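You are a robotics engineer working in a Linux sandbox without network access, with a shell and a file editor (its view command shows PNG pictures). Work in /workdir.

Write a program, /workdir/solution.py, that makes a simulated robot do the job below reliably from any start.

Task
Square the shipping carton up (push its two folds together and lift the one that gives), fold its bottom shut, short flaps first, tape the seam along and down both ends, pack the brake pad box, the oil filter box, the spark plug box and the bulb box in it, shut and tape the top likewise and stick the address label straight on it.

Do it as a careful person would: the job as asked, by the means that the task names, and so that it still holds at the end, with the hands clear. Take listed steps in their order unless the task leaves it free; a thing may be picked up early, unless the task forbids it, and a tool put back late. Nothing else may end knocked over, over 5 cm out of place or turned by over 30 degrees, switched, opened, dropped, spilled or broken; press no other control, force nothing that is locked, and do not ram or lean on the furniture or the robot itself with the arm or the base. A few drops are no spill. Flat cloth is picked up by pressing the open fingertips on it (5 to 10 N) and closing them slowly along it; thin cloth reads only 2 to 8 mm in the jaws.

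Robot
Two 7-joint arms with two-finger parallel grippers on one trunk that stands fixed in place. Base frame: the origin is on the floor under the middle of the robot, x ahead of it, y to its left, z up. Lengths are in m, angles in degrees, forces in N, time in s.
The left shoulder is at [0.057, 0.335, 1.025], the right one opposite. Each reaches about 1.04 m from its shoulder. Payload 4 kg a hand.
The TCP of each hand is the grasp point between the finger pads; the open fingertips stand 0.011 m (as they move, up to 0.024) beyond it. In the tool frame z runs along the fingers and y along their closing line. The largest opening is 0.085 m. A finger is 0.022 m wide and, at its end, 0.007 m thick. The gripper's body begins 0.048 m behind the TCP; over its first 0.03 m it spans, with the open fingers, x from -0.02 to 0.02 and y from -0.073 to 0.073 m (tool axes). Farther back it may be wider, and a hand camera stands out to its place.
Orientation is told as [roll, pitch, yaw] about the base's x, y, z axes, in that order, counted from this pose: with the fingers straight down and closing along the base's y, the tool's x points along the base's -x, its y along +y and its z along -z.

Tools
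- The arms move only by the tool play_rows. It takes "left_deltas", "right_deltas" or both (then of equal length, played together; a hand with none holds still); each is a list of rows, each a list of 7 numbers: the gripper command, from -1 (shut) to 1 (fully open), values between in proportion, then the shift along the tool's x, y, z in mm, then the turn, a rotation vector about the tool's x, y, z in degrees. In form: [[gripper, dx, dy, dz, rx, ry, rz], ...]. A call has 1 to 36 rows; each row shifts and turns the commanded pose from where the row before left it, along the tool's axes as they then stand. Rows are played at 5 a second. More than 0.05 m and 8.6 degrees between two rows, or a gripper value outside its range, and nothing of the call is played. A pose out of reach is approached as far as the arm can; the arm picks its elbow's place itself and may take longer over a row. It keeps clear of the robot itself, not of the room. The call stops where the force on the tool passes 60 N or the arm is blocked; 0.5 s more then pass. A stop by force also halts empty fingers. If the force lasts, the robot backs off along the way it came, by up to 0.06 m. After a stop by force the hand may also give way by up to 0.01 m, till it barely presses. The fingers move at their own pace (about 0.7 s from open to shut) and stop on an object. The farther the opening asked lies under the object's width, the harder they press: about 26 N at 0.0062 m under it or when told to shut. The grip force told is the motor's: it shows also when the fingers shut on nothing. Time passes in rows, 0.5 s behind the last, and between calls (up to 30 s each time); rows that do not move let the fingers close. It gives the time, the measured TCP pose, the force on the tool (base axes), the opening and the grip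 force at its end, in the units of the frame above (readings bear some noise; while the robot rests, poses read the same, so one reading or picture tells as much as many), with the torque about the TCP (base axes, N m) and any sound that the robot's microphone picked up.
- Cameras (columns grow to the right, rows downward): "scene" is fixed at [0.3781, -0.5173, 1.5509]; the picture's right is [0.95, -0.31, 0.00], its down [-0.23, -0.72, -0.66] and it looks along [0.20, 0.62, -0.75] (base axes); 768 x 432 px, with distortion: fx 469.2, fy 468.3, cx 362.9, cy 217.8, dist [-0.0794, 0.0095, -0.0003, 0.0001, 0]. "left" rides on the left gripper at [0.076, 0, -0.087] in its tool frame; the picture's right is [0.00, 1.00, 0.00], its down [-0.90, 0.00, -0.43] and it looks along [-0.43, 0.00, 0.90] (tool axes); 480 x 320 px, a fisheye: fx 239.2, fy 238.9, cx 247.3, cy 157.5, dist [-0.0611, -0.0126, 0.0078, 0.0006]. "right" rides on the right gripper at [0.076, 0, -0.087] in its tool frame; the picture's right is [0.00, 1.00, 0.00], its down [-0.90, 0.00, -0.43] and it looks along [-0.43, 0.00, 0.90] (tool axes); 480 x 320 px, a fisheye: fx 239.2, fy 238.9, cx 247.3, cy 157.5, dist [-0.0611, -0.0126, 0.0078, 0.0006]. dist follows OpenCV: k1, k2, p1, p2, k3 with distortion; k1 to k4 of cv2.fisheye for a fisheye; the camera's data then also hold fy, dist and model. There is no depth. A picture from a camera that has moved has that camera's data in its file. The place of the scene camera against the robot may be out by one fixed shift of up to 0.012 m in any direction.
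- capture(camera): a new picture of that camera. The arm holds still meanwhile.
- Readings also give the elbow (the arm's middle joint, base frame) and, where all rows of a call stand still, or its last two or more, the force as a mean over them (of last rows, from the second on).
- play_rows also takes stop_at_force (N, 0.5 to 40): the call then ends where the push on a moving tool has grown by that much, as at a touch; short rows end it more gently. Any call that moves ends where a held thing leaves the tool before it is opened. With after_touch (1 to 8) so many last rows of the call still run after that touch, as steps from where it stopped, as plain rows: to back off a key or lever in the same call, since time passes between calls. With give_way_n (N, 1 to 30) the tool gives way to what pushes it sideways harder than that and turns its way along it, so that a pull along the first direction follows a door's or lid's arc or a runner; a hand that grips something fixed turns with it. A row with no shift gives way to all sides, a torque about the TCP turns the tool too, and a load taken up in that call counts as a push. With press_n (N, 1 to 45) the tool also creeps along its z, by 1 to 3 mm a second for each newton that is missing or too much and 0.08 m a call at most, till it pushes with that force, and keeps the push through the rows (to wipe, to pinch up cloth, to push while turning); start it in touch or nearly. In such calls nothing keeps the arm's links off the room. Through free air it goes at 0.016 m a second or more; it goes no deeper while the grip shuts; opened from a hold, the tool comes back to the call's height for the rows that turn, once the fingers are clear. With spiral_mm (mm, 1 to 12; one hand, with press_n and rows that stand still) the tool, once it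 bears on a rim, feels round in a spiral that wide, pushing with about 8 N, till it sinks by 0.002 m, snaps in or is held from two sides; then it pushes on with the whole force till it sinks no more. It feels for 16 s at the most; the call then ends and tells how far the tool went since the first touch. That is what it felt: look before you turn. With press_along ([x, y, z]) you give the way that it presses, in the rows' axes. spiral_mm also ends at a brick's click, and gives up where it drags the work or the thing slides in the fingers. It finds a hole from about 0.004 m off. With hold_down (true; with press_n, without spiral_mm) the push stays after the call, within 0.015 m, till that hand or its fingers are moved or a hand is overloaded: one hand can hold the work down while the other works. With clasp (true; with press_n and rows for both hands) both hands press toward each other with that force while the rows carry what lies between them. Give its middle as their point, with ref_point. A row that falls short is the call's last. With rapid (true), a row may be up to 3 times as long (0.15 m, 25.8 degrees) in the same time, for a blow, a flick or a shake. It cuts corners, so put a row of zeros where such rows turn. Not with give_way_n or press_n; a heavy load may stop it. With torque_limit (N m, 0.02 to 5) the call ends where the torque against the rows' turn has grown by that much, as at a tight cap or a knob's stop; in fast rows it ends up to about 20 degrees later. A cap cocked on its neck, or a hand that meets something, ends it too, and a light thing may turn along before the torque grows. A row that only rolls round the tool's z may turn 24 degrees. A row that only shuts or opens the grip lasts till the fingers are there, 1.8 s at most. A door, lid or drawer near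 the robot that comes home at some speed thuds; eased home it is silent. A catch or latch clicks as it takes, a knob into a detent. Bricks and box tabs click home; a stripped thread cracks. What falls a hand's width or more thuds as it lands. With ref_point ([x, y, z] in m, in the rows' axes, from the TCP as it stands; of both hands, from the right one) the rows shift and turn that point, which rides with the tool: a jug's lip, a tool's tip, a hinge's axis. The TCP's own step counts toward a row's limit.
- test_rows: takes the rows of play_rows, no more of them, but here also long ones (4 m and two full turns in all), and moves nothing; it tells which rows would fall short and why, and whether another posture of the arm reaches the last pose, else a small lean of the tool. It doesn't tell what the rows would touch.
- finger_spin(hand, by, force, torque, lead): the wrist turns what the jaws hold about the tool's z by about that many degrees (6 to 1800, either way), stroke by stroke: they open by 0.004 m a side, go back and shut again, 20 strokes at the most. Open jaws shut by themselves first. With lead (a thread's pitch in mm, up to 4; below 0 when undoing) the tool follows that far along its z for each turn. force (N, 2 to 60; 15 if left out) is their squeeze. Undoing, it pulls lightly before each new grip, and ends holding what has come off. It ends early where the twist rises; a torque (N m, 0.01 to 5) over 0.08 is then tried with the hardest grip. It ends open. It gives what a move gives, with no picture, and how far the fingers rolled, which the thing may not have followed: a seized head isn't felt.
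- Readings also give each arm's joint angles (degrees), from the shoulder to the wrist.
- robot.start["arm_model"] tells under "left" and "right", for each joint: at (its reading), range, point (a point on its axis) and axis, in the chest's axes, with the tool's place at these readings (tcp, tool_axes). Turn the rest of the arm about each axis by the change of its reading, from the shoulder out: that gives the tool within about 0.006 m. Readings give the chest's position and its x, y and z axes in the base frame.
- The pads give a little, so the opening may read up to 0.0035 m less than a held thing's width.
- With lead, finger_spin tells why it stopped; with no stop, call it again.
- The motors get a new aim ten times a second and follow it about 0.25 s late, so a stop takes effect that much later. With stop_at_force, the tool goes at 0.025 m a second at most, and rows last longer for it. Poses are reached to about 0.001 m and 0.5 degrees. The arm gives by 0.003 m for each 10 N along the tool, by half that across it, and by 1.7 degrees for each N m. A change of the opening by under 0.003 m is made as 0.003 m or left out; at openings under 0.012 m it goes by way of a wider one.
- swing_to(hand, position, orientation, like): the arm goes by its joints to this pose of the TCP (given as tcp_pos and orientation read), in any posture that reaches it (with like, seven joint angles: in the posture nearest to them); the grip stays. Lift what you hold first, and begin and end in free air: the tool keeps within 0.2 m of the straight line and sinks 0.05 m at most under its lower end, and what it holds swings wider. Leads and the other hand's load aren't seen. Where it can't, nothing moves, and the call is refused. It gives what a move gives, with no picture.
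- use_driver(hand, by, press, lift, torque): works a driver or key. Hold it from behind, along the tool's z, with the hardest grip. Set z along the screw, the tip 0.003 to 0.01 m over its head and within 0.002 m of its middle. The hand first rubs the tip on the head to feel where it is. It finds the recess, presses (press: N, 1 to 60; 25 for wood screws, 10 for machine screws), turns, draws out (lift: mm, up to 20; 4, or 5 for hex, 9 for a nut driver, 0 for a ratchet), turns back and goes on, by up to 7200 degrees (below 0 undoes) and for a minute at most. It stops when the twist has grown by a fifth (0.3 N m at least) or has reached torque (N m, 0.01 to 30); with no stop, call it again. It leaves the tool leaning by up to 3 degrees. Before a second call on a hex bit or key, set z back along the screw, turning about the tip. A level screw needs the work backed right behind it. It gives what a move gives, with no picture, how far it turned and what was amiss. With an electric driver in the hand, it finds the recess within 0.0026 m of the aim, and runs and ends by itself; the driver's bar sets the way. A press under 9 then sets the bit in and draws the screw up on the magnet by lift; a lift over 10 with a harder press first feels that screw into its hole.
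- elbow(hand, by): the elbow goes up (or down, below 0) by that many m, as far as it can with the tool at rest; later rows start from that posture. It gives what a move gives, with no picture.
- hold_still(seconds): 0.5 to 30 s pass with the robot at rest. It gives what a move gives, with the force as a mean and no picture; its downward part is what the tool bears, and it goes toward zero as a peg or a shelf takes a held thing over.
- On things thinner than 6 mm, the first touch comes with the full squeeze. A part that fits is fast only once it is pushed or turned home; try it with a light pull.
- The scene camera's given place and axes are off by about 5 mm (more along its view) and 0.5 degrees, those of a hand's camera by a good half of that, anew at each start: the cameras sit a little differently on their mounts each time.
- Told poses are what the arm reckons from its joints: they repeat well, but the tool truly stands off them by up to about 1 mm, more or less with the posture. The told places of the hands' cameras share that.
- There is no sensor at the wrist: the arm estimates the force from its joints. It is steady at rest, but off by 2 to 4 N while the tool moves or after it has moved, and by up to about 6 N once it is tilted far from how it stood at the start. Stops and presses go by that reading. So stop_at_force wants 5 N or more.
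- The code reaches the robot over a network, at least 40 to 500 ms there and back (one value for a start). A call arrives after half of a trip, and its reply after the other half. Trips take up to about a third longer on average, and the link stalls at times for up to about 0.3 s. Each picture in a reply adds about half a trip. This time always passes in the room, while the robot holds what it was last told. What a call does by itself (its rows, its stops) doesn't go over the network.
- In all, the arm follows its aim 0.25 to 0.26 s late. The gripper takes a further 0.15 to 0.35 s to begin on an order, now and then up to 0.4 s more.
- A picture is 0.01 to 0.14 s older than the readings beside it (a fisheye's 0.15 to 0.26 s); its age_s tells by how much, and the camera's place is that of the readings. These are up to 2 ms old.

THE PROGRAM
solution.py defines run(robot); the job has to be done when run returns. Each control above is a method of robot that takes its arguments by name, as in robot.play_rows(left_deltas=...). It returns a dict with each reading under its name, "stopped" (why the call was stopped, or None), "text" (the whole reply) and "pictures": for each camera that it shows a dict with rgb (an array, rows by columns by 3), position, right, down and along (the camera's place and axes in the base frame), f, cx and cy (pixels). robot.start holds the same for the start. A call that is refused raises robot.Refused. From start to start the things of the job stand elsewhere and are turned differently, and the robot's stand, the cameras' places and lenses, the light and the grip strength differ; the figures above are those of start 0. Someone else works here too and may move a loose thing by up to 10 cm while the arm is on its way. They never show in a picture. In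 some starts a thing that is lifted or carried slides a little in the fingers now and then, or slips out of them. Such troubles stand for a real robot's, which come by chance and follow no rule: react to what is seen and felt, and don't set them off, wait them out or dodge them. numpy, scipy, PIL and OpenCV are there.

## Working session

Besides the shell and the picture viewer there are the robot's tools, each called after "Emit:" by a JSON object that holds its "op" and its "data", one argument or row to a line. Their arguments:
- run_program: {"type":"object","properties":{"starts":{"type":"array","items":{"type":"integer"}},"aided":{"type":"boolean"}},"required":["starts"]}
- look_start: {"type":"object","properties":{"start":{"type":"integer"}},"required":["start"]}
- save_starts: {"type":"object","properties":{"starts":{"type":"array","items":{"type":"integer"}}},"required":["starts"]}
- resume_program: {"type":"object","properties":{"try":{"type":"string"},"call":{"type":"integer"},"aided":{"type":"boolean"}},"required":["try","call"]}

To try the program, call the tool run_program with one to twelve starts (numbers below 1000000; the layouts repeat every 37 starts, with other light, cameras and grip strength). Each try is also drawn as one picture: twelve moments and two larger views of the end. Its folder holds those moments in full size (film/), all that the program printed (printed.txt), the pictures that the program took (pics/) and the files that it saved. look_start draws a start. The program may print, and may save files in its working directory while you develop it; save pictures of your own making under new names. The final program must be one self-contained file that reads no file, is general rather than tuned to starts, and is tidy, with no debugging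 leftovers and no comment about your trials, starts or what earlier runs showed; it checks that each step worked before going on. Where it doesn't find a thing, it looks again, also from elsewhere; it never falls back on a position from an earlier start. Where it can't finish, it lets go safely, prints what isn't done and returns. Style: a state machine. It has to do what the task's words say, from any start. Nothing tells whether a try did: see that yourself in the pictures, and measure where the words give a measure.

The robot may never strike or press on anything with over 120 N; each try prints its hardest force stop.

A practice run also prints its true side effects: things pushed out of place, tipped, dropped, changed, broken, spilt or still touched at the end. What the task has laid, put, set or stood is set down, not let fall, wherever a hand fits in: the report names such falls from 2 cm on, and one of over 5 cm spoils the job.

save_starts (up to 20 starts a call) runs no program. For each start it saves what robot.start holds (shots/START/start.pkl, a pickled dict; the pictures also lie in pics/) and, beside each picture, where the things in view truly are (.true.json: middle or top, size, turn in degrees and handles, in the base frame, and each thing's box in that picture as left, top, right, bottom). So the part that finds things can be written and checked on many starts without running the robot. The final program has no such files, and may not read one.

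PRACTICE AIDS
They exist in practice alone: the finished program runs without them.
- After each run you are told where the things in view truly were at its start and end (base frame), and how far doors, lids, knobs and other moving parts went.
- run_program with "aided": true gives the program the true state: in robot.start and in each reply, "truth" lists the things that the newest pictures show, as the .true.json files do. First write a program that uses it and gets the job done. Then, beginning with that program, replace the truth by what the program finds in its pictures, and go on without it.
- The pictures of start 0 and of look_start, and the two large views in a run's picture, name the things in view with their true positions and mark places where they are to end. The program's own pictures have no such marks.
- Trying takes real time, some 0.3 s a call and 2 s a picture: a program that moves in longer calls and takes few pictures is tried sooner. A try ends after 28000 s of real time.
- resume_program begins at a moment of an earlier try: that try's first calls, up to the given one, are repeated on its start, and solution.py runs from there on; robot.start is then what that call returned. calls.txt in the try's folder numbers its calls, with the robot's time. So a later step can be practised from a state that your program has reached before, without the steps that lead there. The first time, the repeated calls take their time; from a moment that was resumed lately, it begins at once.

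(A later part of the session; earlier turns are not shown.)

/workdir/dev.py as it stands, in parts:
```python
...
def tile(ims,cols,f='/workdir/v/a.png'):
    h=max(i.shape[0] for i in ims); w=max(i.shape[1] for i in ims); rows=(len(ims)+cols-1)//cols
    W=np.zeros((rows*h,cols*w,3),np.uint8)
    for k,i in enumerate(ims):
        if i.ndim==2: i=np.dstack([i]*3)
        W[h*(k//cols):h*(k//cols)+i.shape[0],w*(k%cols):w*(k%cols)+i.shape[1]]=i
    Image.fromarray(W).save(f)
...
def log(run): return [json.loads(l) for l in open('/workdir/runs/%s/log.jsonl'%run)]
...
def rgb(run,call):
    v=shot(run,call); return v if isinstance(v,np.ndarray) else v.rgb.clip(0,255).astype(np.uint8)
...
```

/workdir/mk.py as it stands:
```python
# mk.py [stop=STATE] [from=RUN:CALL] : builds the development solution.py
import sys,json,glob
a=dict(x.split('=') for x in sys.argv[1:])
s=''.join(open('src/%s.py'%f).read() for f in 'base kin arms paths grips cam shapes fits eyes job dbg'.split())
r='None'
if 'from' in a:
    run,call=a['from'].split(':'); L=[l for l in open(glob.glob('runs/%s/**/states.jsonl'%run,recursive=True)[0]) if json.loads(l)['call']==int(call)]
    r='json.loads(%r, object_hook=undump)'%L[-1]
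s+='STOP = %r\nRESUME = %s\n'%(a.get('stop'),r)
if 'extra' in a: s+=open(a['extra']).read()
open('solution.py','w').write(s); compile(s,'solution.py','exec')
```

Emit:
{"op": "run_program", "data": {
  "starts": [1,9,13,17,32,36],
  "aided": true
}}

```text
start 1: the program ran to its end; ended at 480 s after 257 calls; force stops 0; side effects: none; picture: runs/069_start1/film.png
truly, at the start (base frame, m): brake pad box middle [0.501, 0.22, 0.755], turned -23.0 degrees; shipping carton inside top [0.53, 0.007, 0.818], turned -89.0 degrees; oil filter box middle [0.523, 0.359, 0.764], turned -110.0 degrees; spark plug box middle [0.612, 0.189, 0.753], turned -41.0 degrees; bulb box middle [0.606, 0.295, 0.759], turned -96.0 degrees; address label middle [0.743, 0.247, 0.815], turned -84.0 degrees; shipping carton back wall middle [0.576, -0.142, 0.751], turned to 178.0 degrees (shut 90.0, open 0.0); shipping carton back bottom flap middle [0.49, -0.144, 0.751], turned to 0.0 degrees (shut 90.0, open 0.0); shipping carton front bottom flap middle [0.486, 0.006, 0.742], turned to 0.0 degrees (shut 90.0, open 0.0); shipping carton left wall middle [0.571, 0.043, 0.748], turned to 2.0 degrees (shut 90.0, open 0.0); shipping carton left bottom flap middle [0.489, 0.041, 0.748], turned to 0.0 degrees (shut 90.0, open 0.0); shipping carton back top flap middle [0.662, -0.14, 0.751], turned to 0.0 degrees (shut 90.0, open 0.0); shipping carton front top flap middle [0.659, 0.01, 0.742], turned to 0.0 degrees (shut 90.0, open 0.0); shipping carton left top flap middle [0.654, 0.045, 0.748], turned to 0.0 degrees (shut 90.0, open 0.0); label feeder middle [0.746, 0.248, 0.777], turned -84.0 degrees
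truly, at the end (base frame, m): shipping carton middle [0.503, -0.069, 0.864], turned -44.0 degrees; brake pad box middle [0.501, 0.22, 0.755], turned -23.0 degrees; shipping carton inside top [0.556, -0.013, 0.906], turned -44.0 degrees; oil filter box middle [0.523, 0.359, 0.764], turned -110.0 degrees; spark plug box middle [0.612, 0.189, 0.753], turned -41.0 degrees; bulb box middle [0.606, 0.295, 0.759], turned -96.0 degrees; address label middle [0.743, 0.247, 0.815], turned -84.0 degrees; red tape gun middle [0.756, -0.429, 0.768], turned 140.0 degrees; polishing cloth middle [0.973, -0.451, 0.757], its own corners [[0.946, -0.309, 0.741], [0.953, -0.431, 0.741], [0.91, -0.571, 0.741], [1.068, -0.551, 0.741]], 33% lying open; shipping carton right wall middle [0.637, -0.09, 0.864], turned to 89.9 degrees (shut 90.0, open 0.0)
truly, parts that move: shipping carton back wall turns from 90 (shut) to 0 (open) degrees: 178 at the start, 47.1 to 178 on the way, 90.1 at the end; shipping carton back bottom flap turns from 90 (shut) to 0 (open) degrees: 0 at the start, 0 to 90.3 on the way, 50.3 at the end; shipping carton front bottom flap turns from 90 (shut) to 0 (open) degrees: 0 at the start, 0 to 90.3 on the way, 50.3 at the end; shipping carton left wall turns from 90 (shut) to 0 (open) degrees: 2 at the start, 2 to 132.9 on the way, 89.9 at the end; shipping carton left bottom flap turns from 90 (shut) to 0 (open) degrees: 0 at the start, 0 to 104.9 on the way, 87 at the end; shipping carton back top flap turns from 90 (shut) to 0 (open) degrees: 0 at the start, 0 to 2.3 on the way, 1.4 at the end; shipping carton front top flap turns from 90 (shut) to 0 (open) degrees: 0 at the start, -1.1 to 1.7 on the way, 1.3 at the end; shipping carton left top flap turns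 from 90 (shut) to 0 (open) degrees: 0 at the start, 0 to 0 on the way, -0 at the end
take_gun: test drop at 9
put_gun_back: the work is out of the right arm's reach
put_gun_back: the work is out of the right arm's reach
put_gun_back: the work is out of the right arm's reach
put_gun_back: the work is out of the right arm's reach
put_gun_back: the work is out of the right arm's reach
put_gun_back: the work is out of the right arm's reach
put_gun_back: the work is out of the right arm's reach
put_gun_back: the work is out of the right arm's reach
put_gun_back: the work is out of the right arm's reach
put_gun_back: the work is out of the right arm's reach
put_gun_back: the work is out of the right arm's reach
put_gun_back: the work is out of the right arm's reach
put_gun_back: the work is out of the right arm's reach
put_gun_back: the work is out of the right arm's reach
put_gun_back: the work is out of the right arm's reach
put_gun_back: the work is out of the right arm's reach
put_gun_back: the work is out of the right arm's reach
put_gun_back: the work is out of the right arm's reach
put_gun_back: the work is out of the right arm's reach
put_gun_back: the work is out of the right arm's reach
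put_gun_back: the work is out of the right arm's reach
put_gun_back: the work is out of the right arm's reach
put_gun_back: the work is out of the right arm's reach
put_gun_back: the work is out of the right arm's reach
put_gun_back: the work is out of the right arm's reach
put_gun_back: the work is out of the right arm's reach
put_gun_back: the work is out of the right arm's reach
put_gun_back: the work is out of the right arm's reach
put_gun_back: the work is out of the right arm's reach
put_gun_back: the work is out of the right arm's reach
Not done: the job from the step "put gun back" on.

start 9: the program ran to its end; ended at 435 s after 299 calls; force stops 0; side effects: none; picture: runs/069_start9/film.png
truly, at the start (base frame, m): shipping carton middle [0.586, 0.041, 0.742], turned -96.0 degrees; brake pad box middle [0.507, 0.235, 0.755], turned -69.0 degrees; shipping carton inside top [0.544, 0.045, 0.818], turned -96.0 degrees; oil filter box middle [0.509, 0.357, 0.764], turned -127.0 degrees; spark plug box middle [0.609, 0.214, 0.753], turned 168.0 degrees; bulb box middle [0.606, 0.368, 0.759], turned -118.0 degrees; address label middle [0.778, 0.213, 0.815], turned -120.0 degrees; shipping carton back bottom flap middle [0.484, -0.099, 0.751], turned to 0.0 degrees (shut 90.0, open 0.0); shipping carton right bottom flap middle [0.484, -0.134, 0.744], turned to -0.0 degrees (shut 90.0, open 0.0); shipping carton front bottom flap middle [0.5, 0.05, 0.742], turned to 0.0 degrees (shut 90.0, open 0.0); shipping carton left bottom flap middle [0.508, 0.085, 0.748], turned to 0.0 degrees (shut 90.0, open 0.0); shipping carton back wall middle [0.57, -0.108, 0.751], turned to 178.0 degrees (shut 90.0, open 0.0); shipping carton right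 wall middle [0.566, -0.143, 0.744], turned to 2.0 degrees (shut 90.0, open 0.0); shipping carton left wall middle [0.59, 0.076, 0.748], turned to 2.0 degrees (shut 90.0, open 0.0); shipping carton back top flap middle [0.656, -0.117, 0.751], turned to 0.0 degrees (shut 90.0, open 0.0); shipping carton right top flap middle [0.648, -0.152, 0.744], turned to -0.0 degrees (shut 90.0, open 0.0)
truly, at the end (base frame, m): shipping carton middle [0.643, -0.116, 0.864], turned -14.0 degrees; brake pad box middle [0.507, 0.235, 0.755], turned -69.0 degrees; shipping carton inside top [0.662, -0.041, 0.906], turned -14.0 degrees; oil filter box middle [0.509, 0.357, 0.764], turned -127.0 degrees; spark plug box middle [0.609, 0.214, 0.753], turned 168.0 degrees; bulb box middle [0.606, 0.368, 0.759], turned -118.0 degrees; address label middle [0.778, 0.213, 0.815], turned -120.0 degrees
truly, parts that move: shipping carton back bottom flap turns from 90 (shut) to 0 (open) degrees: 0 at the start, 0 to 90.3 on the way, 50.2 at the end; shipping carton right bottom flap turns from 90 (shut) to 0 (open) degrees: -0 at the start, -0 to 96.4 on the way, 87 at the end; shipping carton front bottom flap turns from 90 (shut) to 0 (open) degrees: 0 at the start, 0 to 90.3 on the way, 51.2 at the end; shipping carton left bottom flap turns from 90 (shut) to 0 (open) degrees: 0 at the start, 0 to 104.8 on the way, 87.1 at the end; shipping carton back wall turns from 90 (shut) to 0 (open) degrees: 178 at the start, 46.8 to 178 on the way, 90.2 at the end; shipping carton right wall turns from 90 (shut) to 0 (open) degrees: 2 at the start, 2 to 133.2 on the way, 89.8 at the end; shipping carton left wall turns from 90 (shut) to 0 (open) degrees: 2 at the start, 2 to 133.2 on the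 way, 89.8 at the end; shipping carton back top flap turns from 90 (shut) to 0 (open) degrees: 0 at the start, 0 to 2.1 on the way, 1.3 at the end
take_gun: test drop at 7
put_gun_back: the tape gun is not to be seen
put_gun_back: the tape gun is not to be seen
put_gun_back: the tape gun is not to be seen
put_gun_back: the tape gun is not to be seen
put_gun_back: the tape gun is not to be seen
put_gun_back: the tape gun is not to be seen
put_gun_back: the tape gun is not to be seen
put_gun_back: the tape gun is not to be seen
put_gun_back: the tape gun is not to be seen
put_gun_back: the tape gun is not to be seen
put_gun_back: the tape gun is not to be seen
put_gun_back: the tape gun is not to be seen
put_gun_back: the tape gun is not to be seen
put_gun_back: the tape gun is not to be seen
put_gun_back: the tape gun is not to be seen
put_gun_back: the tape gun is not to be seen
put_gun_back: the tape gun is not to be seen
put_gun_back: the work is out of the right arm's reach
put_gun_back: the work is out of the right arm's reach
put_gun_back: the work is out of the right arm's reach
put_gun_back: the work is out of the right arm's reach
put_gun_back: the work is out of the right arm's reach
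put_gun_back: the work is out of the right arm's reach
put_gun_back: the work is out of the right arm's reach
put_gun_back: the work is out of the right arm's reach
put_gun_back: the work is out of the right arm's reach
put_gun_back: the work is out of the right arm's reach
put_gun_back: the work is out of the right arm's reach
put_gun_back: the work is out of the right arm's reach
put_gun_back: the work is out of the right arm's reach
Not done: the job from the step "put gun back" on.

start 13: the program ran to its end; ended at 347 s after 209 calls; force stops 0; side effects: none; picture: runs/069_start13/film.png
truly, at the start (base frame, m): brake pad box middle [0.539, 0.234, 0.755], turned -45.0 degrees; shipping carton inside top [0.602, 0.035, 0.818], turned -94.0 degrees; oil filter box middle [0.569, 0.355, 0.764], turned -72.0 degrees; spark plug box middle [0.646, 0.238, 0.753], turned -91.0 degrees; bulb box middle [0.655, 0.356, 0.759], turned -89.0 degrees; address label middle [0.819, 0.282, 0.815], turned -73.0 degrees; shipping carton back bottom flap middle [0.548, -0.112, 0.751], turned to 0.0 degrees (shut 90.0, open 0.0); shipping carton front bottom flap middle [0.558, 0.038, 0.742], turned to 0.0 degrees (shut 90.0, open 0.0); shipping carton right bottom flap middle [0.55, -0.147, 0.744], turned to -0.0 degrees (shut 90.0, open 0.0); shipping carton left bottom flap middle [0.564, 0.073, 0.748], turned to 0.0 degrees (shut 90.0, open 0.0); door middle [0.051, 0.522, 0.999], turned to 0.0 degrees (shut 0.0, open 100.0)
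truly, at the end (base frame, m): shipping carton middle [0.557, -0.119, 0.864], turned -42.0 degrees; brake pad box middle [0.539, 0.234, 0.755], turned -45.0 degrees; shipping carton inside top [0.608, -0.062, 0.906], turned -42.0 degrees; oil filter box middle [0.569, 0.355, 0.764], turned -72.0 degrees; spark plug box middle [0.646, 0.238, 0.753], turned -91.0 degrees; bulb box middle [0.655, 0.356, 0.759], turned -89.0 degrees; address label middle [0.819, 0.282, 0.815], turned -73.0 degrees
truly, parts that move: shipping carton back bottom flap turns from 90 (shut) to 0 (open) degrees: 0 at the start, 0 to 90.3 on the way, 50.1 at the end; shipping carton front bottom flap turns from 90 (shut) to 0 (open) degrees: 0 at the start, 0 to 90.3 on the way, 49.4 at the end; shipping carton right bottom flap turns from 90 (shut) to 0 (open) degrees: -0 at the start, -0 to 96.1 on the way, 86.9 at the end; shipping carton left bottom flap turns from 90 (shut) to 0 (open) degrees: 0 at the start, 0 to 104.3 on the way, 87 at the end; door turns from 0 (shut) to 100 (open) degrees: 0 at the start, 0 to 0 on the way, 0 at the end; shipping carton left wall turns from 90 (shut) to 0 (open) degrees: 2 at the start, 2 to 133.5 on the way, 90 at the end; shipping carton left top flap turns from 90 (shut) to 0 (open) degrees: 0 at the start, 0 to 0 on the way, -0 at the end; shipping carton front top flap turns from 90 (shut) to 0 (open) degrees: 0 at the start, -1.1 to 1.7 on the way, 0.2 at the end
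take_gun: test drop at 6
put_gun_back: the tape gun is not to be seen
put_gun_back: the tape gun is not to be seen
put_gun_back: the tape gun is not to be seen
put_gun_back: the tape gun is not to be seen
put_gun_back: the tape gun is not to be seen
put_gun_back: the tape gun is not to be seen
put_gun_back: the tape gun is not to be seen
put_gun_back: the work is out of the right arm's reach
put_gun_back: the work is out of the right arm's reach
put_gun_back: the work is out of the right arm's reach
put_gun_back: the work is out of the right arm's reach
put_gun_back: the work is out of the right arm's reach
put_gun_back: the work is out of the right arm's reach
put_gun_back: the work is out of the right arm's reach
put_gun_back: the work is out of the right arm's reach
put_gun_back: the work is out of the right arm's reach
put_gun_back: the work is out of the right arm's reach
put_gun_back: the work is out of the right arm's reach
put_gun_back: the work is out of the right arm's reach
put_gun_back: the work is out of the right arm's reach
put_gun_back: the work is out of the right arm's reach
put_gun_back: the work is out of the right arm's reach
put_gun_back: the work is out of the right arm's reach
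put_gun_back: the work is out of the right arm's reach
put_gun_back: the work is out of the right arm's reach
put_gun_back: the work is out of the right arm's reach
put_gun_back: the work is out of the right arm's reach
put_gun_back: the work is out of the right arm's reach
put_gun_back: the work is out of the right arm's reach
put_gun_back: the work is out of the right arm's reach
Not done: the job from the step "put gun back" on.

start 17: the program ran to its end; ended at 666 s after 353 calls; force stops 0; side effects: none; picture: runs/069_start17/film.png
truly, at the start (base frame, m): brake pad box middle [0.486, 0.294, 0.755], turned -82.0 degrees; shipping carton inside top [0.544, 0.125, 0.818], turned -89.0 degrees; oil filter box middle [0.538, 0.4, 0.764], turned -90.0 degrees; spark plug box middle [0.618, 0.328, 0.753], turned -128.0 degrees; bulb box middle [0.618, 0.432, 0.759], turned -69.0 degrees; address label middle [0.765, 0.344, 0.815], turned -69.0 degrees; shipping carton back bottom flap middle [0.504, -0.026, 0.751], turned to 0.0 degrees (shut 90.0, open 0.0); shipping carton right bottom flap middle [0.508, -0.061, 0.744], turned to -0.0 degrees (shut 90.0, open 0.0); shipping carton front bottom flap middle [0.5, 0.124, 0.742], turned to 0.0 degrees (shut 90.0, open 0.0); label feeder middle [0.767, 0.345, 0.777], turned -69.0 degrees; shipping carton left bottom flap middle [0.503, 0.159, 0.748], turned to 0.0 degrees (shut 90.0, open 0.0); shipping carton back wall middle [0.59, -0.024, 0.751], turned to 178.0 degrees (shut 90.0, open 0.0); shipping carton right wall middle [0.591, -0.06, 0.744], turned to 2.0 degrees (shut 90.0, open 0.0); shipping carton left wall middle [0.586, 0.161, 0.748], turned to 2.0 degrees (shut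 90.0, open 0.0)
truly, at the end (base frame, m): shipping carton middle [0.524, -0.031, 0.864], turned -49.0 degrees; brake pad box middle [0.486, 0.294, 0.755], turned -82.0 degrees; oil filter box middle [0.538, 0.4, 0.764], turned -90.0 degrees; spark plug box middle [0.618, 0.328, 0.753], turned -128.0 degrees; bulb box middle [0.618, 0.432, 0.759], turned -69.0 degrees; address label middle [0.765, 0.344, 0.815], turned -69.0 degrees; red tape gun middle [0.801, -0.241, 0.769], turned 173.0 degrees; shipping carton right wall middle [0.656, -0.065, 0.864], turned to 89.9 degrees (shut 90.0, open 0.0); shipping carton right bottom flap middle [0.631, -0.037, 0.91], turned to 86.9 degrees (shut 90.0, open 0.0); polishing cloth middle [0.978, -0.353, 0.753], its own corners [[0.904, -0.221, 0.741], [0.955, -0.332, 0.741], [0.91, -0.471, 0.741], [1.067, -0.452, 0.741]], 35% lying open; shipping carton right top flap middle [0.655, -0.065, 0.782], turned to 1.3 degrees (shut 90.0, open 0.0); shipping carton front bottom flap middle [0.546, -0.012, 0.937], turned to 49.6 degrees (shut 90.0, open 0.0); shipping carton back bottom flap middle [0.618, 0.05, 0.937], turned to 50.0 degrees (shut 90.0, open 0.0); green work shorts middle [0.951, -0.016, 0.77], its own corners (two of the hem, then the upper outer ends) [[0.902, -0.007, 0.741], [0.906, -0.118, 0.741], [1.024, -0.139, 0.744], [1.048, 0.002, 0.743]], the middle of its top edge [0.974, -0.096, 0.741], 19% lying open; shipping carton back wall middle [0.64, 0.069, 0.864], turned to 90.1 degrees (shut 90.0, open 0.0)
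truly, parts that move: shipping carton back bottom flap turns from 90 (shut) to 0 (open) degrees: 0 at the start, 0 to 90.3 on the way, 50 at the end; shipping carton right bottom flap turns from 90 (shut) to 0 (open) degrees: -0 at the start, -0 to 92.1 on the way, 86.9 at the end; shipping carton front bottom flap turns from 90 (shut) to 0 (open) degrees: 0 at the start, 0 to 90.3 on the way, 49.6 at the end; shipping carton left bottom flap turns from 90 (shut) to 0 (open) degrees: 0 at the start, 0 to 104.9 on the way, 86.9 at the end; shipping carton back wall turns from 90 (shut) to 0 (open) degrees: 178 at the start, 47 to 178 on the way, 90.1 at the end; shipping carton right wall turns from 90 (shut) to 0 (open) degrees: 2 at the start, 2 to 133 on the way, 89.9 at the end; shipping carton left wall turns from 90 (shut) to 0 (open) degrees: 2 at the start, 2 to 133 on the way, 89.9 at the end; shipping carton right top flap turns from 90 (shut) to 0 (open) degrees: -0 at the start, -0 to 1.3 on the way, 1.3 at the end
take_gun: test drop at 4
take_gun: test drop at 3
take_gun: test drop at 8
put_gun_back: the tape gun is not to be seen
put_gun_back: the tape gun is not to be seen
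put_gun_back: the tape gun is not to be seen
put_gun_back: the work is out of the right arm's reach
put_gun_back: the work is out of the right arm's reach
put_gun_back: the work is out of the right arm's reach
put_gun_back: the work is out of the right arm's reach
put_gun_back: the work is out of the right arm's reach
put_gun_back: the work is out of the right arm's reach
put_gun_back: the work is out of the right arm's reach
put_gun_back: the work is out of the right arm's reach
put_gun_back: the work is out of the right arm's reach
put_gun_back: the work is out of the right arm's reach
put_gun_back: the work is out of the right arm's reach
put_gun_back: the work is out of the right arm's reach
put_gun_back: the work is out of the right arm's reach
put_gun_back: the work is out of the right arm's reach
put_gun_back: the work is out of the right arm's reach
put_gun_back: the work is out of the right arm's reach
put_gun_back: the work is out of the right arm's reach
put_gun_back: the work is out of the right arm's reach
put_gun_back: the work is out of the right arm's reach
put_gun_back: the work is out of the right arm's reach
put_gun_back: the work is out of the right arm's reach
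put_gun_back: the work is out of the right arm's reach
put_gun_back: the work is out of the right arm's reach
Not done: the job from the step "put gun back" on.

start 32: the program ran to its end; ended at 587 s after 398 calls; force stops 0; side effects: none; picture: runs/069_start32/film.png
truly, at the start (base frame, m): brake pad box middle [0.64, 0.22, 0.755], turned 91.0 degrees; shipping carton inside top [0.649, 0.027, 0.818], turned -100.0 degrees; oil filter box middle [0.615, 0.332, 0.764], turned -112.0 degrees; spark plug box middle [0.722, 0.204, 0.753], turned -71.0 degrees; bulb box middle [0.719, 0.377, 0.759], turned -81.0 degrees; address label middle [0.861, 0.202, 0.815], turned -108.0 degrees; shipping carton back bottom flap middle [0.58, -0.113, 0.751], turned to 0.0 degrees (shut 90.0, open 0.0); door middle [0.101, 0.522, 0.999], turned to 0.0 degrees (shut 0.0, open 100.0); shipping carton right bottom flap middle [0.577, -0.148, 0.744], turned to -0.0 degrees (shut 90.0, open 0.0); shipping carton left bottom flap middle [0.616, 0.069, 0.748], turned to 0.0 degrees (shut 90.0, open 0.0)
truly, at the end (base frame, m): shipping carton middle [0.593, -0.135, 0.864], turned -45.0 degrees; brake pad box middle [0.64, 0.22, 0.755], turned 91.0 degrees; shipping carton inside top [0.646, -0.08, 0.906], turned -45.0 degrees; oil filter box middle [0.615, 0.332, 0.764], turned -112.0 degrees; spark plug box middle [0.722, 0.204, 0.753], turned -71.0 degrees; bulb box middle [0.719, 0.377, 0.759], turned -81.0 degrees; address label middle [0.861, 0.202, 0.815], turned -108.0 degrees; shipping carton front bottom flap middle [0.613, -0.114, 0.937], turned to 49.1 degrees (shut 90.0, open 0.0); shipping carton right bottom flap middle [0.699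, -0.132, 0.91], turned to 87.0 degrees (shut 90.0, open 0.0); shipping carton left bottom flap middle [0.594, -0.029, 0.91], turned to 86.9 degrees (shut 90.0, open 0.0); shipping carton back bottom flap middle [0.68, -0.047, 0.937], turned to 50.0 degrees (shut 90.0, open 0.0); shipping carton right wall middle [0.726, -0.159, 0.864], turned to 89.9 degrees (shut 90.0, open 0.0); red tape gun middle [0.626, -0.256, 0.785], turned -6.0 degrees; shipping carton front top flap middle [0.593, -0.135, 0.778], turned to 0.3 degrees (shut 90.0, open 0.0); shipping carton left wall middle [0.567, -0.002, 0.864], turned to 89.9 degrees (shut 90.0, open 0.0); shipping carton back wall middle [0.701, -0.026, 0.864], turned to 90.1 degrees (shut 90.0, open 0.0)
truly, parts that move: shipping carton back bottom flap turns from 90 (shut) to 0 (open) degrees: 0 at the start, 0 to 90.3 on the way, 50 at the end; door turns from 0 (shut) to 100 (open) degrees: 0 at the start, 0 to 0 on the way, 0 at the end; shipping carton right bottom flap turns from 90 (shut) to 0 (open) degrees: -0 at the start, -0 to 91.9 on the way, 87 at the end; shipping carton left bottom flap turns from 90 (shut) to 0 (open) degrees: 0 at the start, 0 to 104.3 on the way, 86.9 at the end; shipping carton right top flap turns from 90 (shut) to 0 (open) degrees: -0 at the start, -0 to -0 on the way, -0 at the end; shipping carton back top flap turns from 90 (shut) to 0 (open) degrees: 0 at the start, 0 to 1.2 on the way, 1.2 at the end; shipping carton right wall turns from 90 (shut) to 0 (open) degrees: 2 at the start, 2 to 132.7 on the way, 89.9 at the end; shipping carton back wall turns from 90 (shut) to 0 (open) degrees: 178 at the start, 47.3 to 178 on the way, 90.1 at the end
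take_gun: test drop at 4
put_gun_back: the tape gun is not to be seen
put_gun_back: the tape gun is not to be seen
put_gun_back: the tape gun is not to be seen
put_gun_back: the tape gun is not to be seen
put_gun_back: the tape gun is not to be seen
put_gun_back: the tape gun is not to be seen
put_gun_back: the tape gun is not to be seen
put_gun_back: the tape gun is not to be seen
put_gun_back: the tape gun is not to be seen
put_gun_back: the tape gun is not to be seen
put_gun_back: the tape gun is not to be seen
put_gun_back: the tape gun is not to be seen
put_gun_back: the tape gun is not to be seen
put_gun_back: the tape gun is not to be seen
put_gun_back: the tape gun is not to be seen
put_gun_back: the tape gun is not to be seen
put_gun_back: the tape gun is not to be seen
put_gun_back: the tape gun is not to be seen
put_gun_back: the tape gun is not to be seen
put_gun_back: the tape gun is not to be seen
put_gun_back: the tape gun is not to be seen
put_gun_back: the tape gun is not to be seen
put_gun_back: the tape gun is not to be seen
put_gun_back: the tape gun is not to be seen
put_gun_back: the tape gun is not to be seen
put_gun_back: the tape gun is not to be seen
put_gun_back: the tape gun is not to be seen
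put_gun_back: the tape gun is not to be seen
put_gun_back: the tape gun is not to be seen
put_gun_back: the tape gun is not to be seen
Not done: the job from the step "put gun back" on.

start 36: the program ran to its end; ended at 427 s after 267 calls; force stops 0; side effects: none; picture: runs/069_start36/film.png
truly, at the start (base frame, m): shipping carton middle [0.573, 0.015, 0.742], turned -94.0 degrees; brake pad box middle [0.486, 0.195, 0.755], turned -101.0 degrees; shipping carton inside top [0.531, 0.018, 0.818], turned -94.0 degrees; oil filter box middle [0.536, 0.306, 0.764], turned -102.0 degrees; spark plug box middle [0.582, 0.203, 0.753], turned -176.0 degrees; bulb box middle [0.617, 0.34, 0.759], turned -80.0 degrees; address label middle [0.742, 0.281, 0.815], turned -100.0 degrees; shipping carton back bottom flap middle [0.476, -0.128, 0.751], turned to 0.0 degrees (shut 90.0, open 0.0); shipping carton front bottom flap middle [0.487, 0.022, 0.742], turned to 0.0 degrees (shut 90.0, open 0.0); shipping carton left bottom flap middle [0.493, 0.056, 0.748], turned to 0.0 degrees (shut 90.0, open 0.0); shipping carton right bottom flap middle [0.478, -0.163, 0.744], turned to -0.0 degrees (shut 90.0, open 0.0); shipping carton back wall middle [0.562, -0.134, 0.751], turned to 178.0 degrees (shut 90.0, open 0.0); shipping carton left wall middle [0.576, 0.05, 0.748], turned to 2.0 degrees (shut 90.0, open 0.0); shipping carton right wall middle [0.56, -0.169, 0.744], turned to 2.0 degrees (shut 90.0, open 0.0); shipping carton back top flap middle [0.648, -0.14, 0.751], turned to 0.0 degrees (shut 90.0, open 0.0); shipping carton front top flap middle [0.659, 0.009, 0.742], turned to 0.0 degrees (shut 90.0, open 0.0)
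truly, at the end (base frame, m): shipping carton middle [0.509, -0.065, 0.864], turned -50.0 degrees; brake pad box middle [0.486, 0.195, 0.755], turned -101.0 degrees; shipping carton inside top [0.568, -0.016, 0.906], turned -50.0 degrees; oil filter box middle [0.536, 0.306, 0.764], turned -102.0 degrees; spark plug box middle [0.582, 0.203, 0.753], turned -176.0 degrees; bulb box middle [0.617, 0.34, 0.759], turned -80.0 degrees; address label middle [0.742, 0.281, 0.815], turned -100.0 degrees; shipping carton right bottom flap middle [0.615, -0.072, 0.91], turned to 87.0 degrees (shut 90.0, open 0.0); shipping carton right wall middle [0.64, -0.101, 0.864], turned to 89.9 degrees (shut 90.0, open 0.0); red tape gun middle [0.788, -0.19, 0.769], turned 153.0 degrees; shipping carton back bottom flap middle [0.604, 0.015, 0.937], turned to 50.1 degrees (shut 90.0, open 0.0); shipping carton front bottom flap middle [0.531, -0.047, 0.937], turned to 49.6 degrees (shut 90.0, open 0.0); shipping carton right top flap middle [0.639, -0.101, 0.782], turned to 1.5 degrees (shut 90.0, open 0.0); green work shorts middle [0.951, -0.115, 0.77], its own corners (two of the hem, then the upper outer ends) [[0.902, -0.106, 0.741], [0.907, -0.219, 0.741], [1.024, -0.239, 0.744], [1.048, -0.098, 0.743]], the middle of its top edge [0.974, -0.196, 0.741], 18% lying open; shipping carton back wall middle [0.627, 0.034, 0.864], turned to 90.1 degrees (shut 90.0, open 0.0); shipping carton left bottom flap middle [0.52, 0.041, 0.91], turned to 86.9 degrees (shut 90.0, open 0.0)
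truly, parts that move: shipping carton back bottom flap turns from 90 (shut) to 0 (open) degrees: 0 at the start, 0 to 90.3 on the way, 50.1 at the end; shipping carton front bottom flap turns from 90 (shut) to 0 (open) degrees: 0 at the start, 0 to 90.3 on the way, 49.6 at the end; shipping carton left bottom flap turns from 90 (shut) to 0 (open) degrees: 0 at the start, 0 to 104.5 on the way, 86.9 at the end; shipping carton right bottom flap turns from 90 (shut) to 0 (open) degrees: -0 at the start, -0 to 97.7 on the way, 87 at the end; shipping carton back wall turns from 90 (shut) to 0 (open) degrees: 178 at the start, 46.4 to 178 on the way, 90.1 at the end; shipping carton left wall turns from 90 (shut) to 0 (open) degrees: 2 at the start, 2 to 133.6 on the way, 89.9 at the end; shipping carton right wall turns from 90 (shut) to 0 (open) degrees: 2 at the start, 2 to 133.6 on the way, 89.9 at the end; shipping carton back top flap turns from 90 (shut) to 0 (open) degrees: 0 at the start, -0.1 to 2.6 on the way, 1.1 at the end
take_gun: test drop at 8
put_gun_back: the work is out of the right arm's reach
put_gun_back: the work is out of the right arm's reach
put_gun_back: the work is out of the right arm's reach
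put_gun_back: the work is out of the right arm's reach
put_gun_back: the work is out of the right arm's reach
put_gun_back: the work is out of the right arm's reach
put_gun_back: the work is out of the right arm's reach
put_gun_back: the work is out of the right arm's reach
put_gun_back: the work is out of the right arm's reach
put_gun_back: the work is out of the right arm's reach
put_gun_back: the work is out of the right arm's reach
put_gun_back: the work is out of the right arm's reach
put_gun_back: the work is out of the right arm's reach
put_gun_back: the work is out of the right arm's reach
put_gun_back: the work is out of the right arm's reach
put_gun_back: the work is out of the right arm's reach
put_gun_back: the work is out of the right arm's reach
put_gun_back: the work is out of the right arm's reach
put_gun_back: the work is out of the right arm's reach
put_gun_back: the work is out of the right arm's reach
put_gun_back: the work is out of the right arm's reach
put_gun_back: the work is out of the right arm's reach
put_gun_back: the work is out of the right arm's reach
put_gun_back: the work is out of the right arm's reach
put_gun_back: the work is out of the right arm's reach
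put_gun_back: the work is out of the right arm's reach
put_gun_back: the work is out of the right arm's reach
put_gun_back: the work is out of the right arm's reach
put_gun_back: the work is out of the right arm's reach
put_gun_back: the work is out of the right arm's reach
Not done: the job from the step "put gun back" on.
```

```bash
cd /workdir; python3 - <<'E'
from dev import *
ims=[]
for n in (1,9,13,17,32,36):
    run='069_start%d'%n; L=log(run)
    sc=[d['n'] for d in L if d['name']=='capture' and d['kw']['camera']=='scene'][-1]
    rs=[d for d in L if d['name']=='capture' and d['kw']['camera']=='right' and d['n']>sc]
    ims.append(rgb(run,rs[0]['n']))
    for d in rs[:1]:
        t=[t for t in d['truth'] if 'gun' in t['name']]; print(n,t and {k:t[0][k] for k in ('centre','yaw','tilt','handles','foot_top_z')})
tile(ims,3)
E
for n in 1 9 13 17 32 36; do echo == $n; tac runs/069_start$n/out.txt | sed '/test drop/q' | tac | head -7 | cut -c1-200; done
```

```text
1 {'centre': [0.778, -0.344, 0.767], 'yaw': 152.0, 'tilt': 175, 'handles': [[0.852, -0.404, 0.761]], 'foot_top_z': [0.726, 0.808]}
9 {'centre': [0.79, -0.166, 0.789], 'yaw': -110.0, 'tilt': 90, 'handles': [[0.823, -0.078, 0.772]], 'foot_top_z': [0.676, 0.903]}
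13 {'centre': [0.819, -0.142, 0.789], 'yaw': -99.0, 'tilt': 90, 'handles': [[0.834, -0.05, 0.772]], 'foot_top_z': [0.676, 0.903]}
17 {'centre': [0.801, -0.241, 0.769], 'yaw': 173.0, 'tilt': 180, 'handles': [[0.891, -0.27, 0.769]], 'foot_top_z': [0.74, 0.798]}
32 {'centre': [0.626, -0.256, 0.785], 'yaw': -6.0, 'tilt': 90, 'handles': [[0.536, -0.246, 0.756]], 'foot_top_z': [0.658, 0.911]}
36 {'centre': [0.788, -0.19, 0.769], 'yaw': 153.0, 'tilt': 0, 'handles': [[0.879, -0.217, 0.769]], 'foot_top_z': [0.74, 0.798]}
== 1
TROUBLE 92 test drop at 9 [('take_gun', 1446), ('move', 1767)]
# put_gun_back call 94 t 233.2
   see 96 tape gun [0.6618, -0.2666, 0.769, 151.8548] 1.0 0.67 | true ([0.778, -0.344, 0.767], 152.0, 175, [[0.852, -0.404, 0.761]])
   see 98 tape gun [0.6635, -0.2632, 0.769, 151.2691] 1.0 0.84 | true ([0.778, -0.346, 0.768], 152.0, 174, [[0.852, -0.406, 0.761]])
TROUBLE 98 the work is out of the right arm's reach [('put_gun_back', 1493), ('turn_gun_over', 1320), ('lift_gun', 1311)]
# put_gun_back call 100 t 245.7
   see 102 tape gun [0.6627, -0.268, 0.769, 151.4642] 1.0 0.64 | true ([0.777, -0.348, 0.768], 151.0, 174, [[0.851, -0.408, 0.761]])
== 9
TROUBLE 114 test drop at 7 [('take_gun', 1446), ('move', 1767)]
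  ! 116 work:1665/recover:1638 stopped in row 3 (right hand): the held thing left the tool
# put_gun_back call 117 t 232.6
   see 119 tape gun [0.7063, -0.1864, 0.769, -109.0326] 0.0 0.09 | true ([0.79, -0.166, 0.789], -110.0, 90, [[0.823, -0.078, 0.772]])
   see 121 tape gun [0.6948, -0.1489, 0.769, -131.5666] 0.0 0.11 | true ([0.79, -0.166, 0.789], -110.0, 90, [[0.823, -0.078, 0.772]])
   see 123 tape gun [0.6823, -0.1368, 0.769, -138.0456] 0.0 0.12 | true ([0.79, -0.166, 0.789], -110.0, 90, [[0.823, -0.078, 0.772]])
   see 125 tape gun [0.6893, -0.1431, 0.769, -133.8939] 0.0 0.11 | true ([0.79, -0.166, 0.789], -110.0, 90, [[0.823, -0.078, 0.772]])
== 13
TROUBLE 104 test drop at 6 [('take_gun', 1446), ('move', 1767)]
# put_gun_back call 106 t 219.1
   see 108 tape gun [0.9215, -0.3361, 0.769, 6.2694] 0.0 0.0 | true ([0.819, -0.142, 0.789], -99.0, 90, [[0.834, -0.05, 0.772]])
   see 110 tape gun [0.9215, -0.3361, 0.769, 6.2694] 0.0 0.0 | true ([0.819, -0.142, 0.789], -99.0, 90, [[0.834, -0.05, 0.772]])
   see 112 tape gun [0.9215, -0.3361, 0.769, 6.2694] 0.0 0.0 | true ([0.819, -0.142, 0.789], -99.0, 90, [[0.834, -0.05, 0.772]])
   see 114 tape gun [0.9215, -0.3361, 0.769, 6.2694] 0.0 0.0 | true ([0.819, -0.142, 0.789], -99.0, 90, [[0.834, -0.05, 0.772]])
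TROUBLE 114 the tape gun is not to be seen [('put_gun_back', 1491), ('gun', 1130), ('find', 1710)]
== 17
TROUBLE 180 test drop at 8 [('take_gun', 1446), ('move', 1767)]
  ! 182 work:1665/recover:1638 stopped in row 3 (right hand): the held thing left the tool
# put_gun_back call 183 t 403.4
   see 185 tape gun [1.0237, -0.2616, 0.769, -4.8411] 1.0 0.19 | true ([0.801, -0.241, 0.769], 173.0, 180, [[0.891, -0.27, 0.769]])
   see 187 tape gun [1.0294, -0.2624, 0.769, -5.0165] 1.0 0.21 | true ([0.801, -0.241, 0.769], 173.0, 180, [[0.891, -0.27, 0.769]])
   see 189 tape gun [1.0222, -0.2623, 0.769, -4.8547] 1.0 0.19 | true ([0.801, -0.241, 0.769], 173.0, 180, [[0.891, -0.27, 0.769]])
   see 191 tape gun [1.0189, -0.2623, 0.769, -4.6767] 1.0 0.19 | true ([0.801, -0.241, 0.769], 173.0, 180, [[0.891, -0.27, 0.769]])
== 32
TROUBLE 101 test drop at 4 [('take_gun', 1446), ('move', 1767)]
  ! 103 work:1665/recover:1638 stopped in row 3 (right hand): the held thing left the tool
# put_gun_back call 104 t 215.4
   see 106 tape gun [0.6871, -0.196, 0.769, 33.2998] 0.0 0.0 | true ([0.626, -0.256, 0.785], -6.0, 90, [[0.536, -0.246, 0.756]])
   see 108 tape gun [0.4839, -0.353, 0.769, -84.0743] 0.0 0.5 | true ([0.626, -0.256, 0.785], -6.0, 90, [[0.536, -0.246, 0.756]])
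   see 111 tape gun [0.4455, -0.138, 0.769, 150.9345] 0.0 0.12 | true ([0.626, -0.256, 0.785], -6.0, 90, [[0.536, -0.246, 0.756]])
   see 113 tape gun [0.4034, -0.2432, 0.769, 179.8762] 1.0 0.12 | true ([0.626, -0.256, 0.785], -6.0, 90, [[0.536, -0.246, 0.756]])
== 36
TROUBLE 100 test drop at 8 [('take_gun', 1446), ('move', 1767)]
  ! 102 work:1665/recover:1638 stopped in row 3 (right hand): the held thing left the tool
# put_gun_back call 103 t 222.9
   see 105 tape gun [0.6829, -0.0857, 0.769, 154.0965] 0.0 0.91 | true ([0.788, -0.19, 0.769], 153.0, 0, [[0.879, -0.217, 0.769]])
   see 107 tape gun [0.6869, -0.0835, 0.769, 153.1944] 0.0 0.9 | true ([0.788, -0.19, 0.769], 153.0, 0, [[0.879, -0.217, 0.769]])
TROUBLE 107 the work is out of the right arm's reach [('put_gun_back', 1495), ('lift_gun', 1311), ('come_down', 1189)]
# put_gun_back call 109 t 232.9
```

View /workdir/v/a.png

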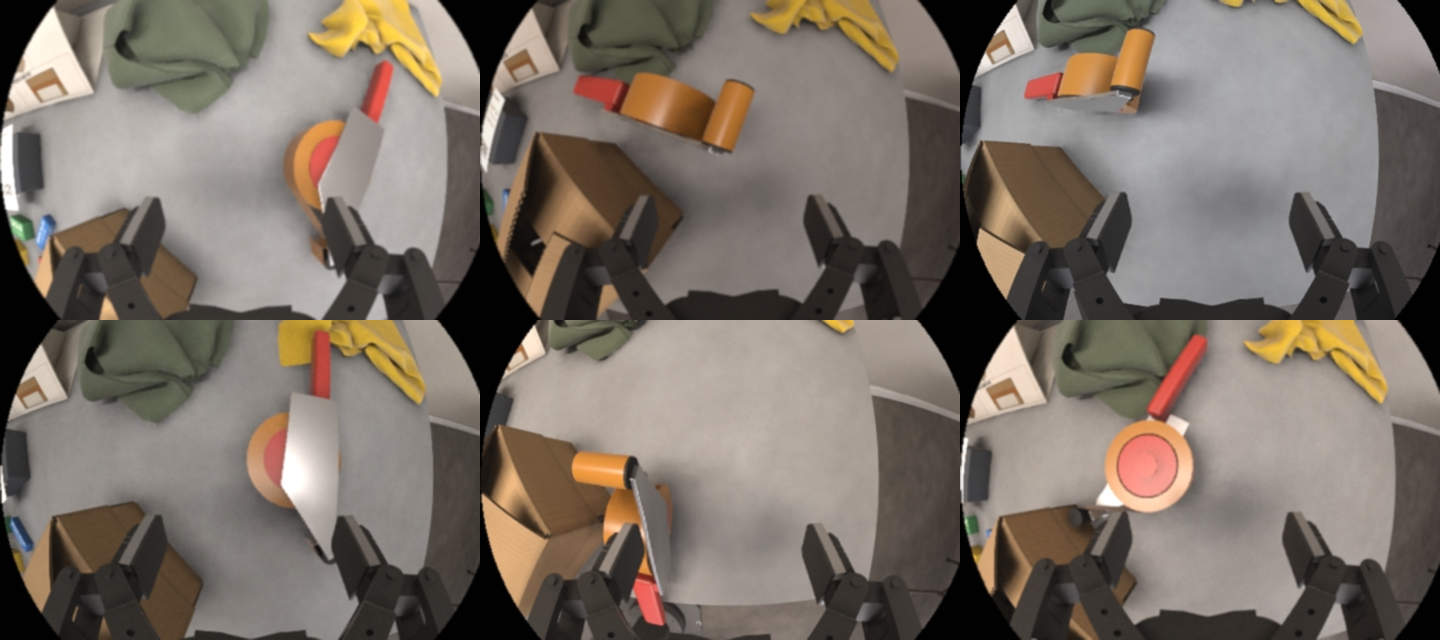

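```bash
cd /workdir; python3 - <<'E'
from dev import *
import os
for f in sorted(glob.glob('runs/0[4-6]*')):
    run=f.split('/')[-1]
    if not os.path.exists(f+'/out.txt'): continue
    for l in open(f+'/out.txt'):
        if l.startswith('TROUBLE') and ('gun slipped' in l or 'test drop' in l):
            n=int(l.split()[1]); L=log(run); d=[d for d in L if d['n']==n][0]
            t=[t for e in L if e['n']>n and e['name']=='capture' and e['kw']['camera']=='right' for t in e.get('truth',[]) if 'gun' in t['name']]
            print(run,d['tag'].split('/',2)[-1],'tcp',np.round(d['right_tcp_pos'],2),np.round(d['right_orientation']),'w',d['right_gripper_width'],'->',t and [t[0][k] for k in ('centre','yaw','tilt')])
E
```

```text
053_start11 put_gun_back:1285/set_gun_down:1147 tcp [ 0.63 -0.41  0.87] [  -0.   30. -170.] w 0.0 -> []
059_start16 take_gun:1353/lift_gun:1230 tcp [ 0.59 -0.43  1.04] [  0.  30. 161.] w 0.0 -> [[0.551, -0.42, 0.767], 50.0, 174]
059_start16 take_gun:1353/lift_gun:1230 tcp [ 0.65 -0.46  0.96] [  -0.   30. -180.] w 0.0 -> [[0.651, -0.509, 0.769], 17.0, 0]
059_start16 tape:1365/set_gun_down:1240 tcp [ 0.65 -0.38  1.09] [-20.  -0. 122.] w 0.0 -> []
062_start27 take_gun:1376/lift_gun:1260 tcp [ 0.55 -0.45  0.98] [ -0.   0. 169.] w 0.0 -> [[0.562, -0.453, 0.769], 0.0, 0]
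064_start29 take_gun:1400/lift_gun:1276 tcp [ 0.61 -0.4   1.02] [   0.   30. -151.] w 0.0 -> [[0.59, -0.44, 0.767], 79.0, 176]
067_start39 take_gun:1406/lift_gun:1282 tcp [ 0.6  -0.45  1.08] [   0.   30. -154.] w 0.0 -> [[0.636, -0.414, 0.769], 12.0, 0]
067_start39 put_gun_back:1452/set_gun_down:1292 tcp [ 0.61 -0.43  1.09] [  -9.   27. -169.] w 0.0 -> [[0.731, -0.412, 0.769], 39.0, 0]
067_start50 put_gun_back:1452/set_gun_down:1292 tcp [ 0.7  -0.46  0.97] [   0.   30. -174.] w 0.0 -> []
068_start40 take_gun:1429 tcp [ 0.64 -0.37  0.86] [-14.  17. 138.] w 0.0 -> [[0.687, -0.398, 0.769], -17.0, 0]Traceback (most recent call last):
  File "<stdin>", line 10, in <module>
KeyError: 'right_tcp_pos'
```

```bash
cd /workdir && ls && wc -l src/*.py && python3 mk.py && wc solution.py
```

```text
crop.py
d1.txt
d2.txt
dev.py
dry.py
dryeyes.py
e1.py
ed.py
ends.py
exp
fin.py
geo.py
gl.py
gunlog.py
last.sh
layouts.json
lg.py
mk.py
mk.sh
mont.py
old
pics
rep.py
runs
shots
solution.py
src
start0
t.py
t1.py
t10.pkl
t10.py
t11.py
t12.py
t13.py
t14.py
t15.py
t16.py
t17.py
t2.py
t3.py
t4.py
t5.py
t6.py
t7.py
t8.py
t9.py
tbox.py
things.py
tl.py
v
x.py
x_drop.py
  135 src/arms.py
  171 src/base.py
  212 src/cam.py
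   87 src/dbg.py
  109 src/eyes.py
  127 src/fits.py
   69 src/grips.py
  503 src/job.py
  109 src/kin.py
    1 src/model.py
  179 src/paths.py
   56 src/shapes.py
 1758 total
 1759 10590 85787 solution.py
```

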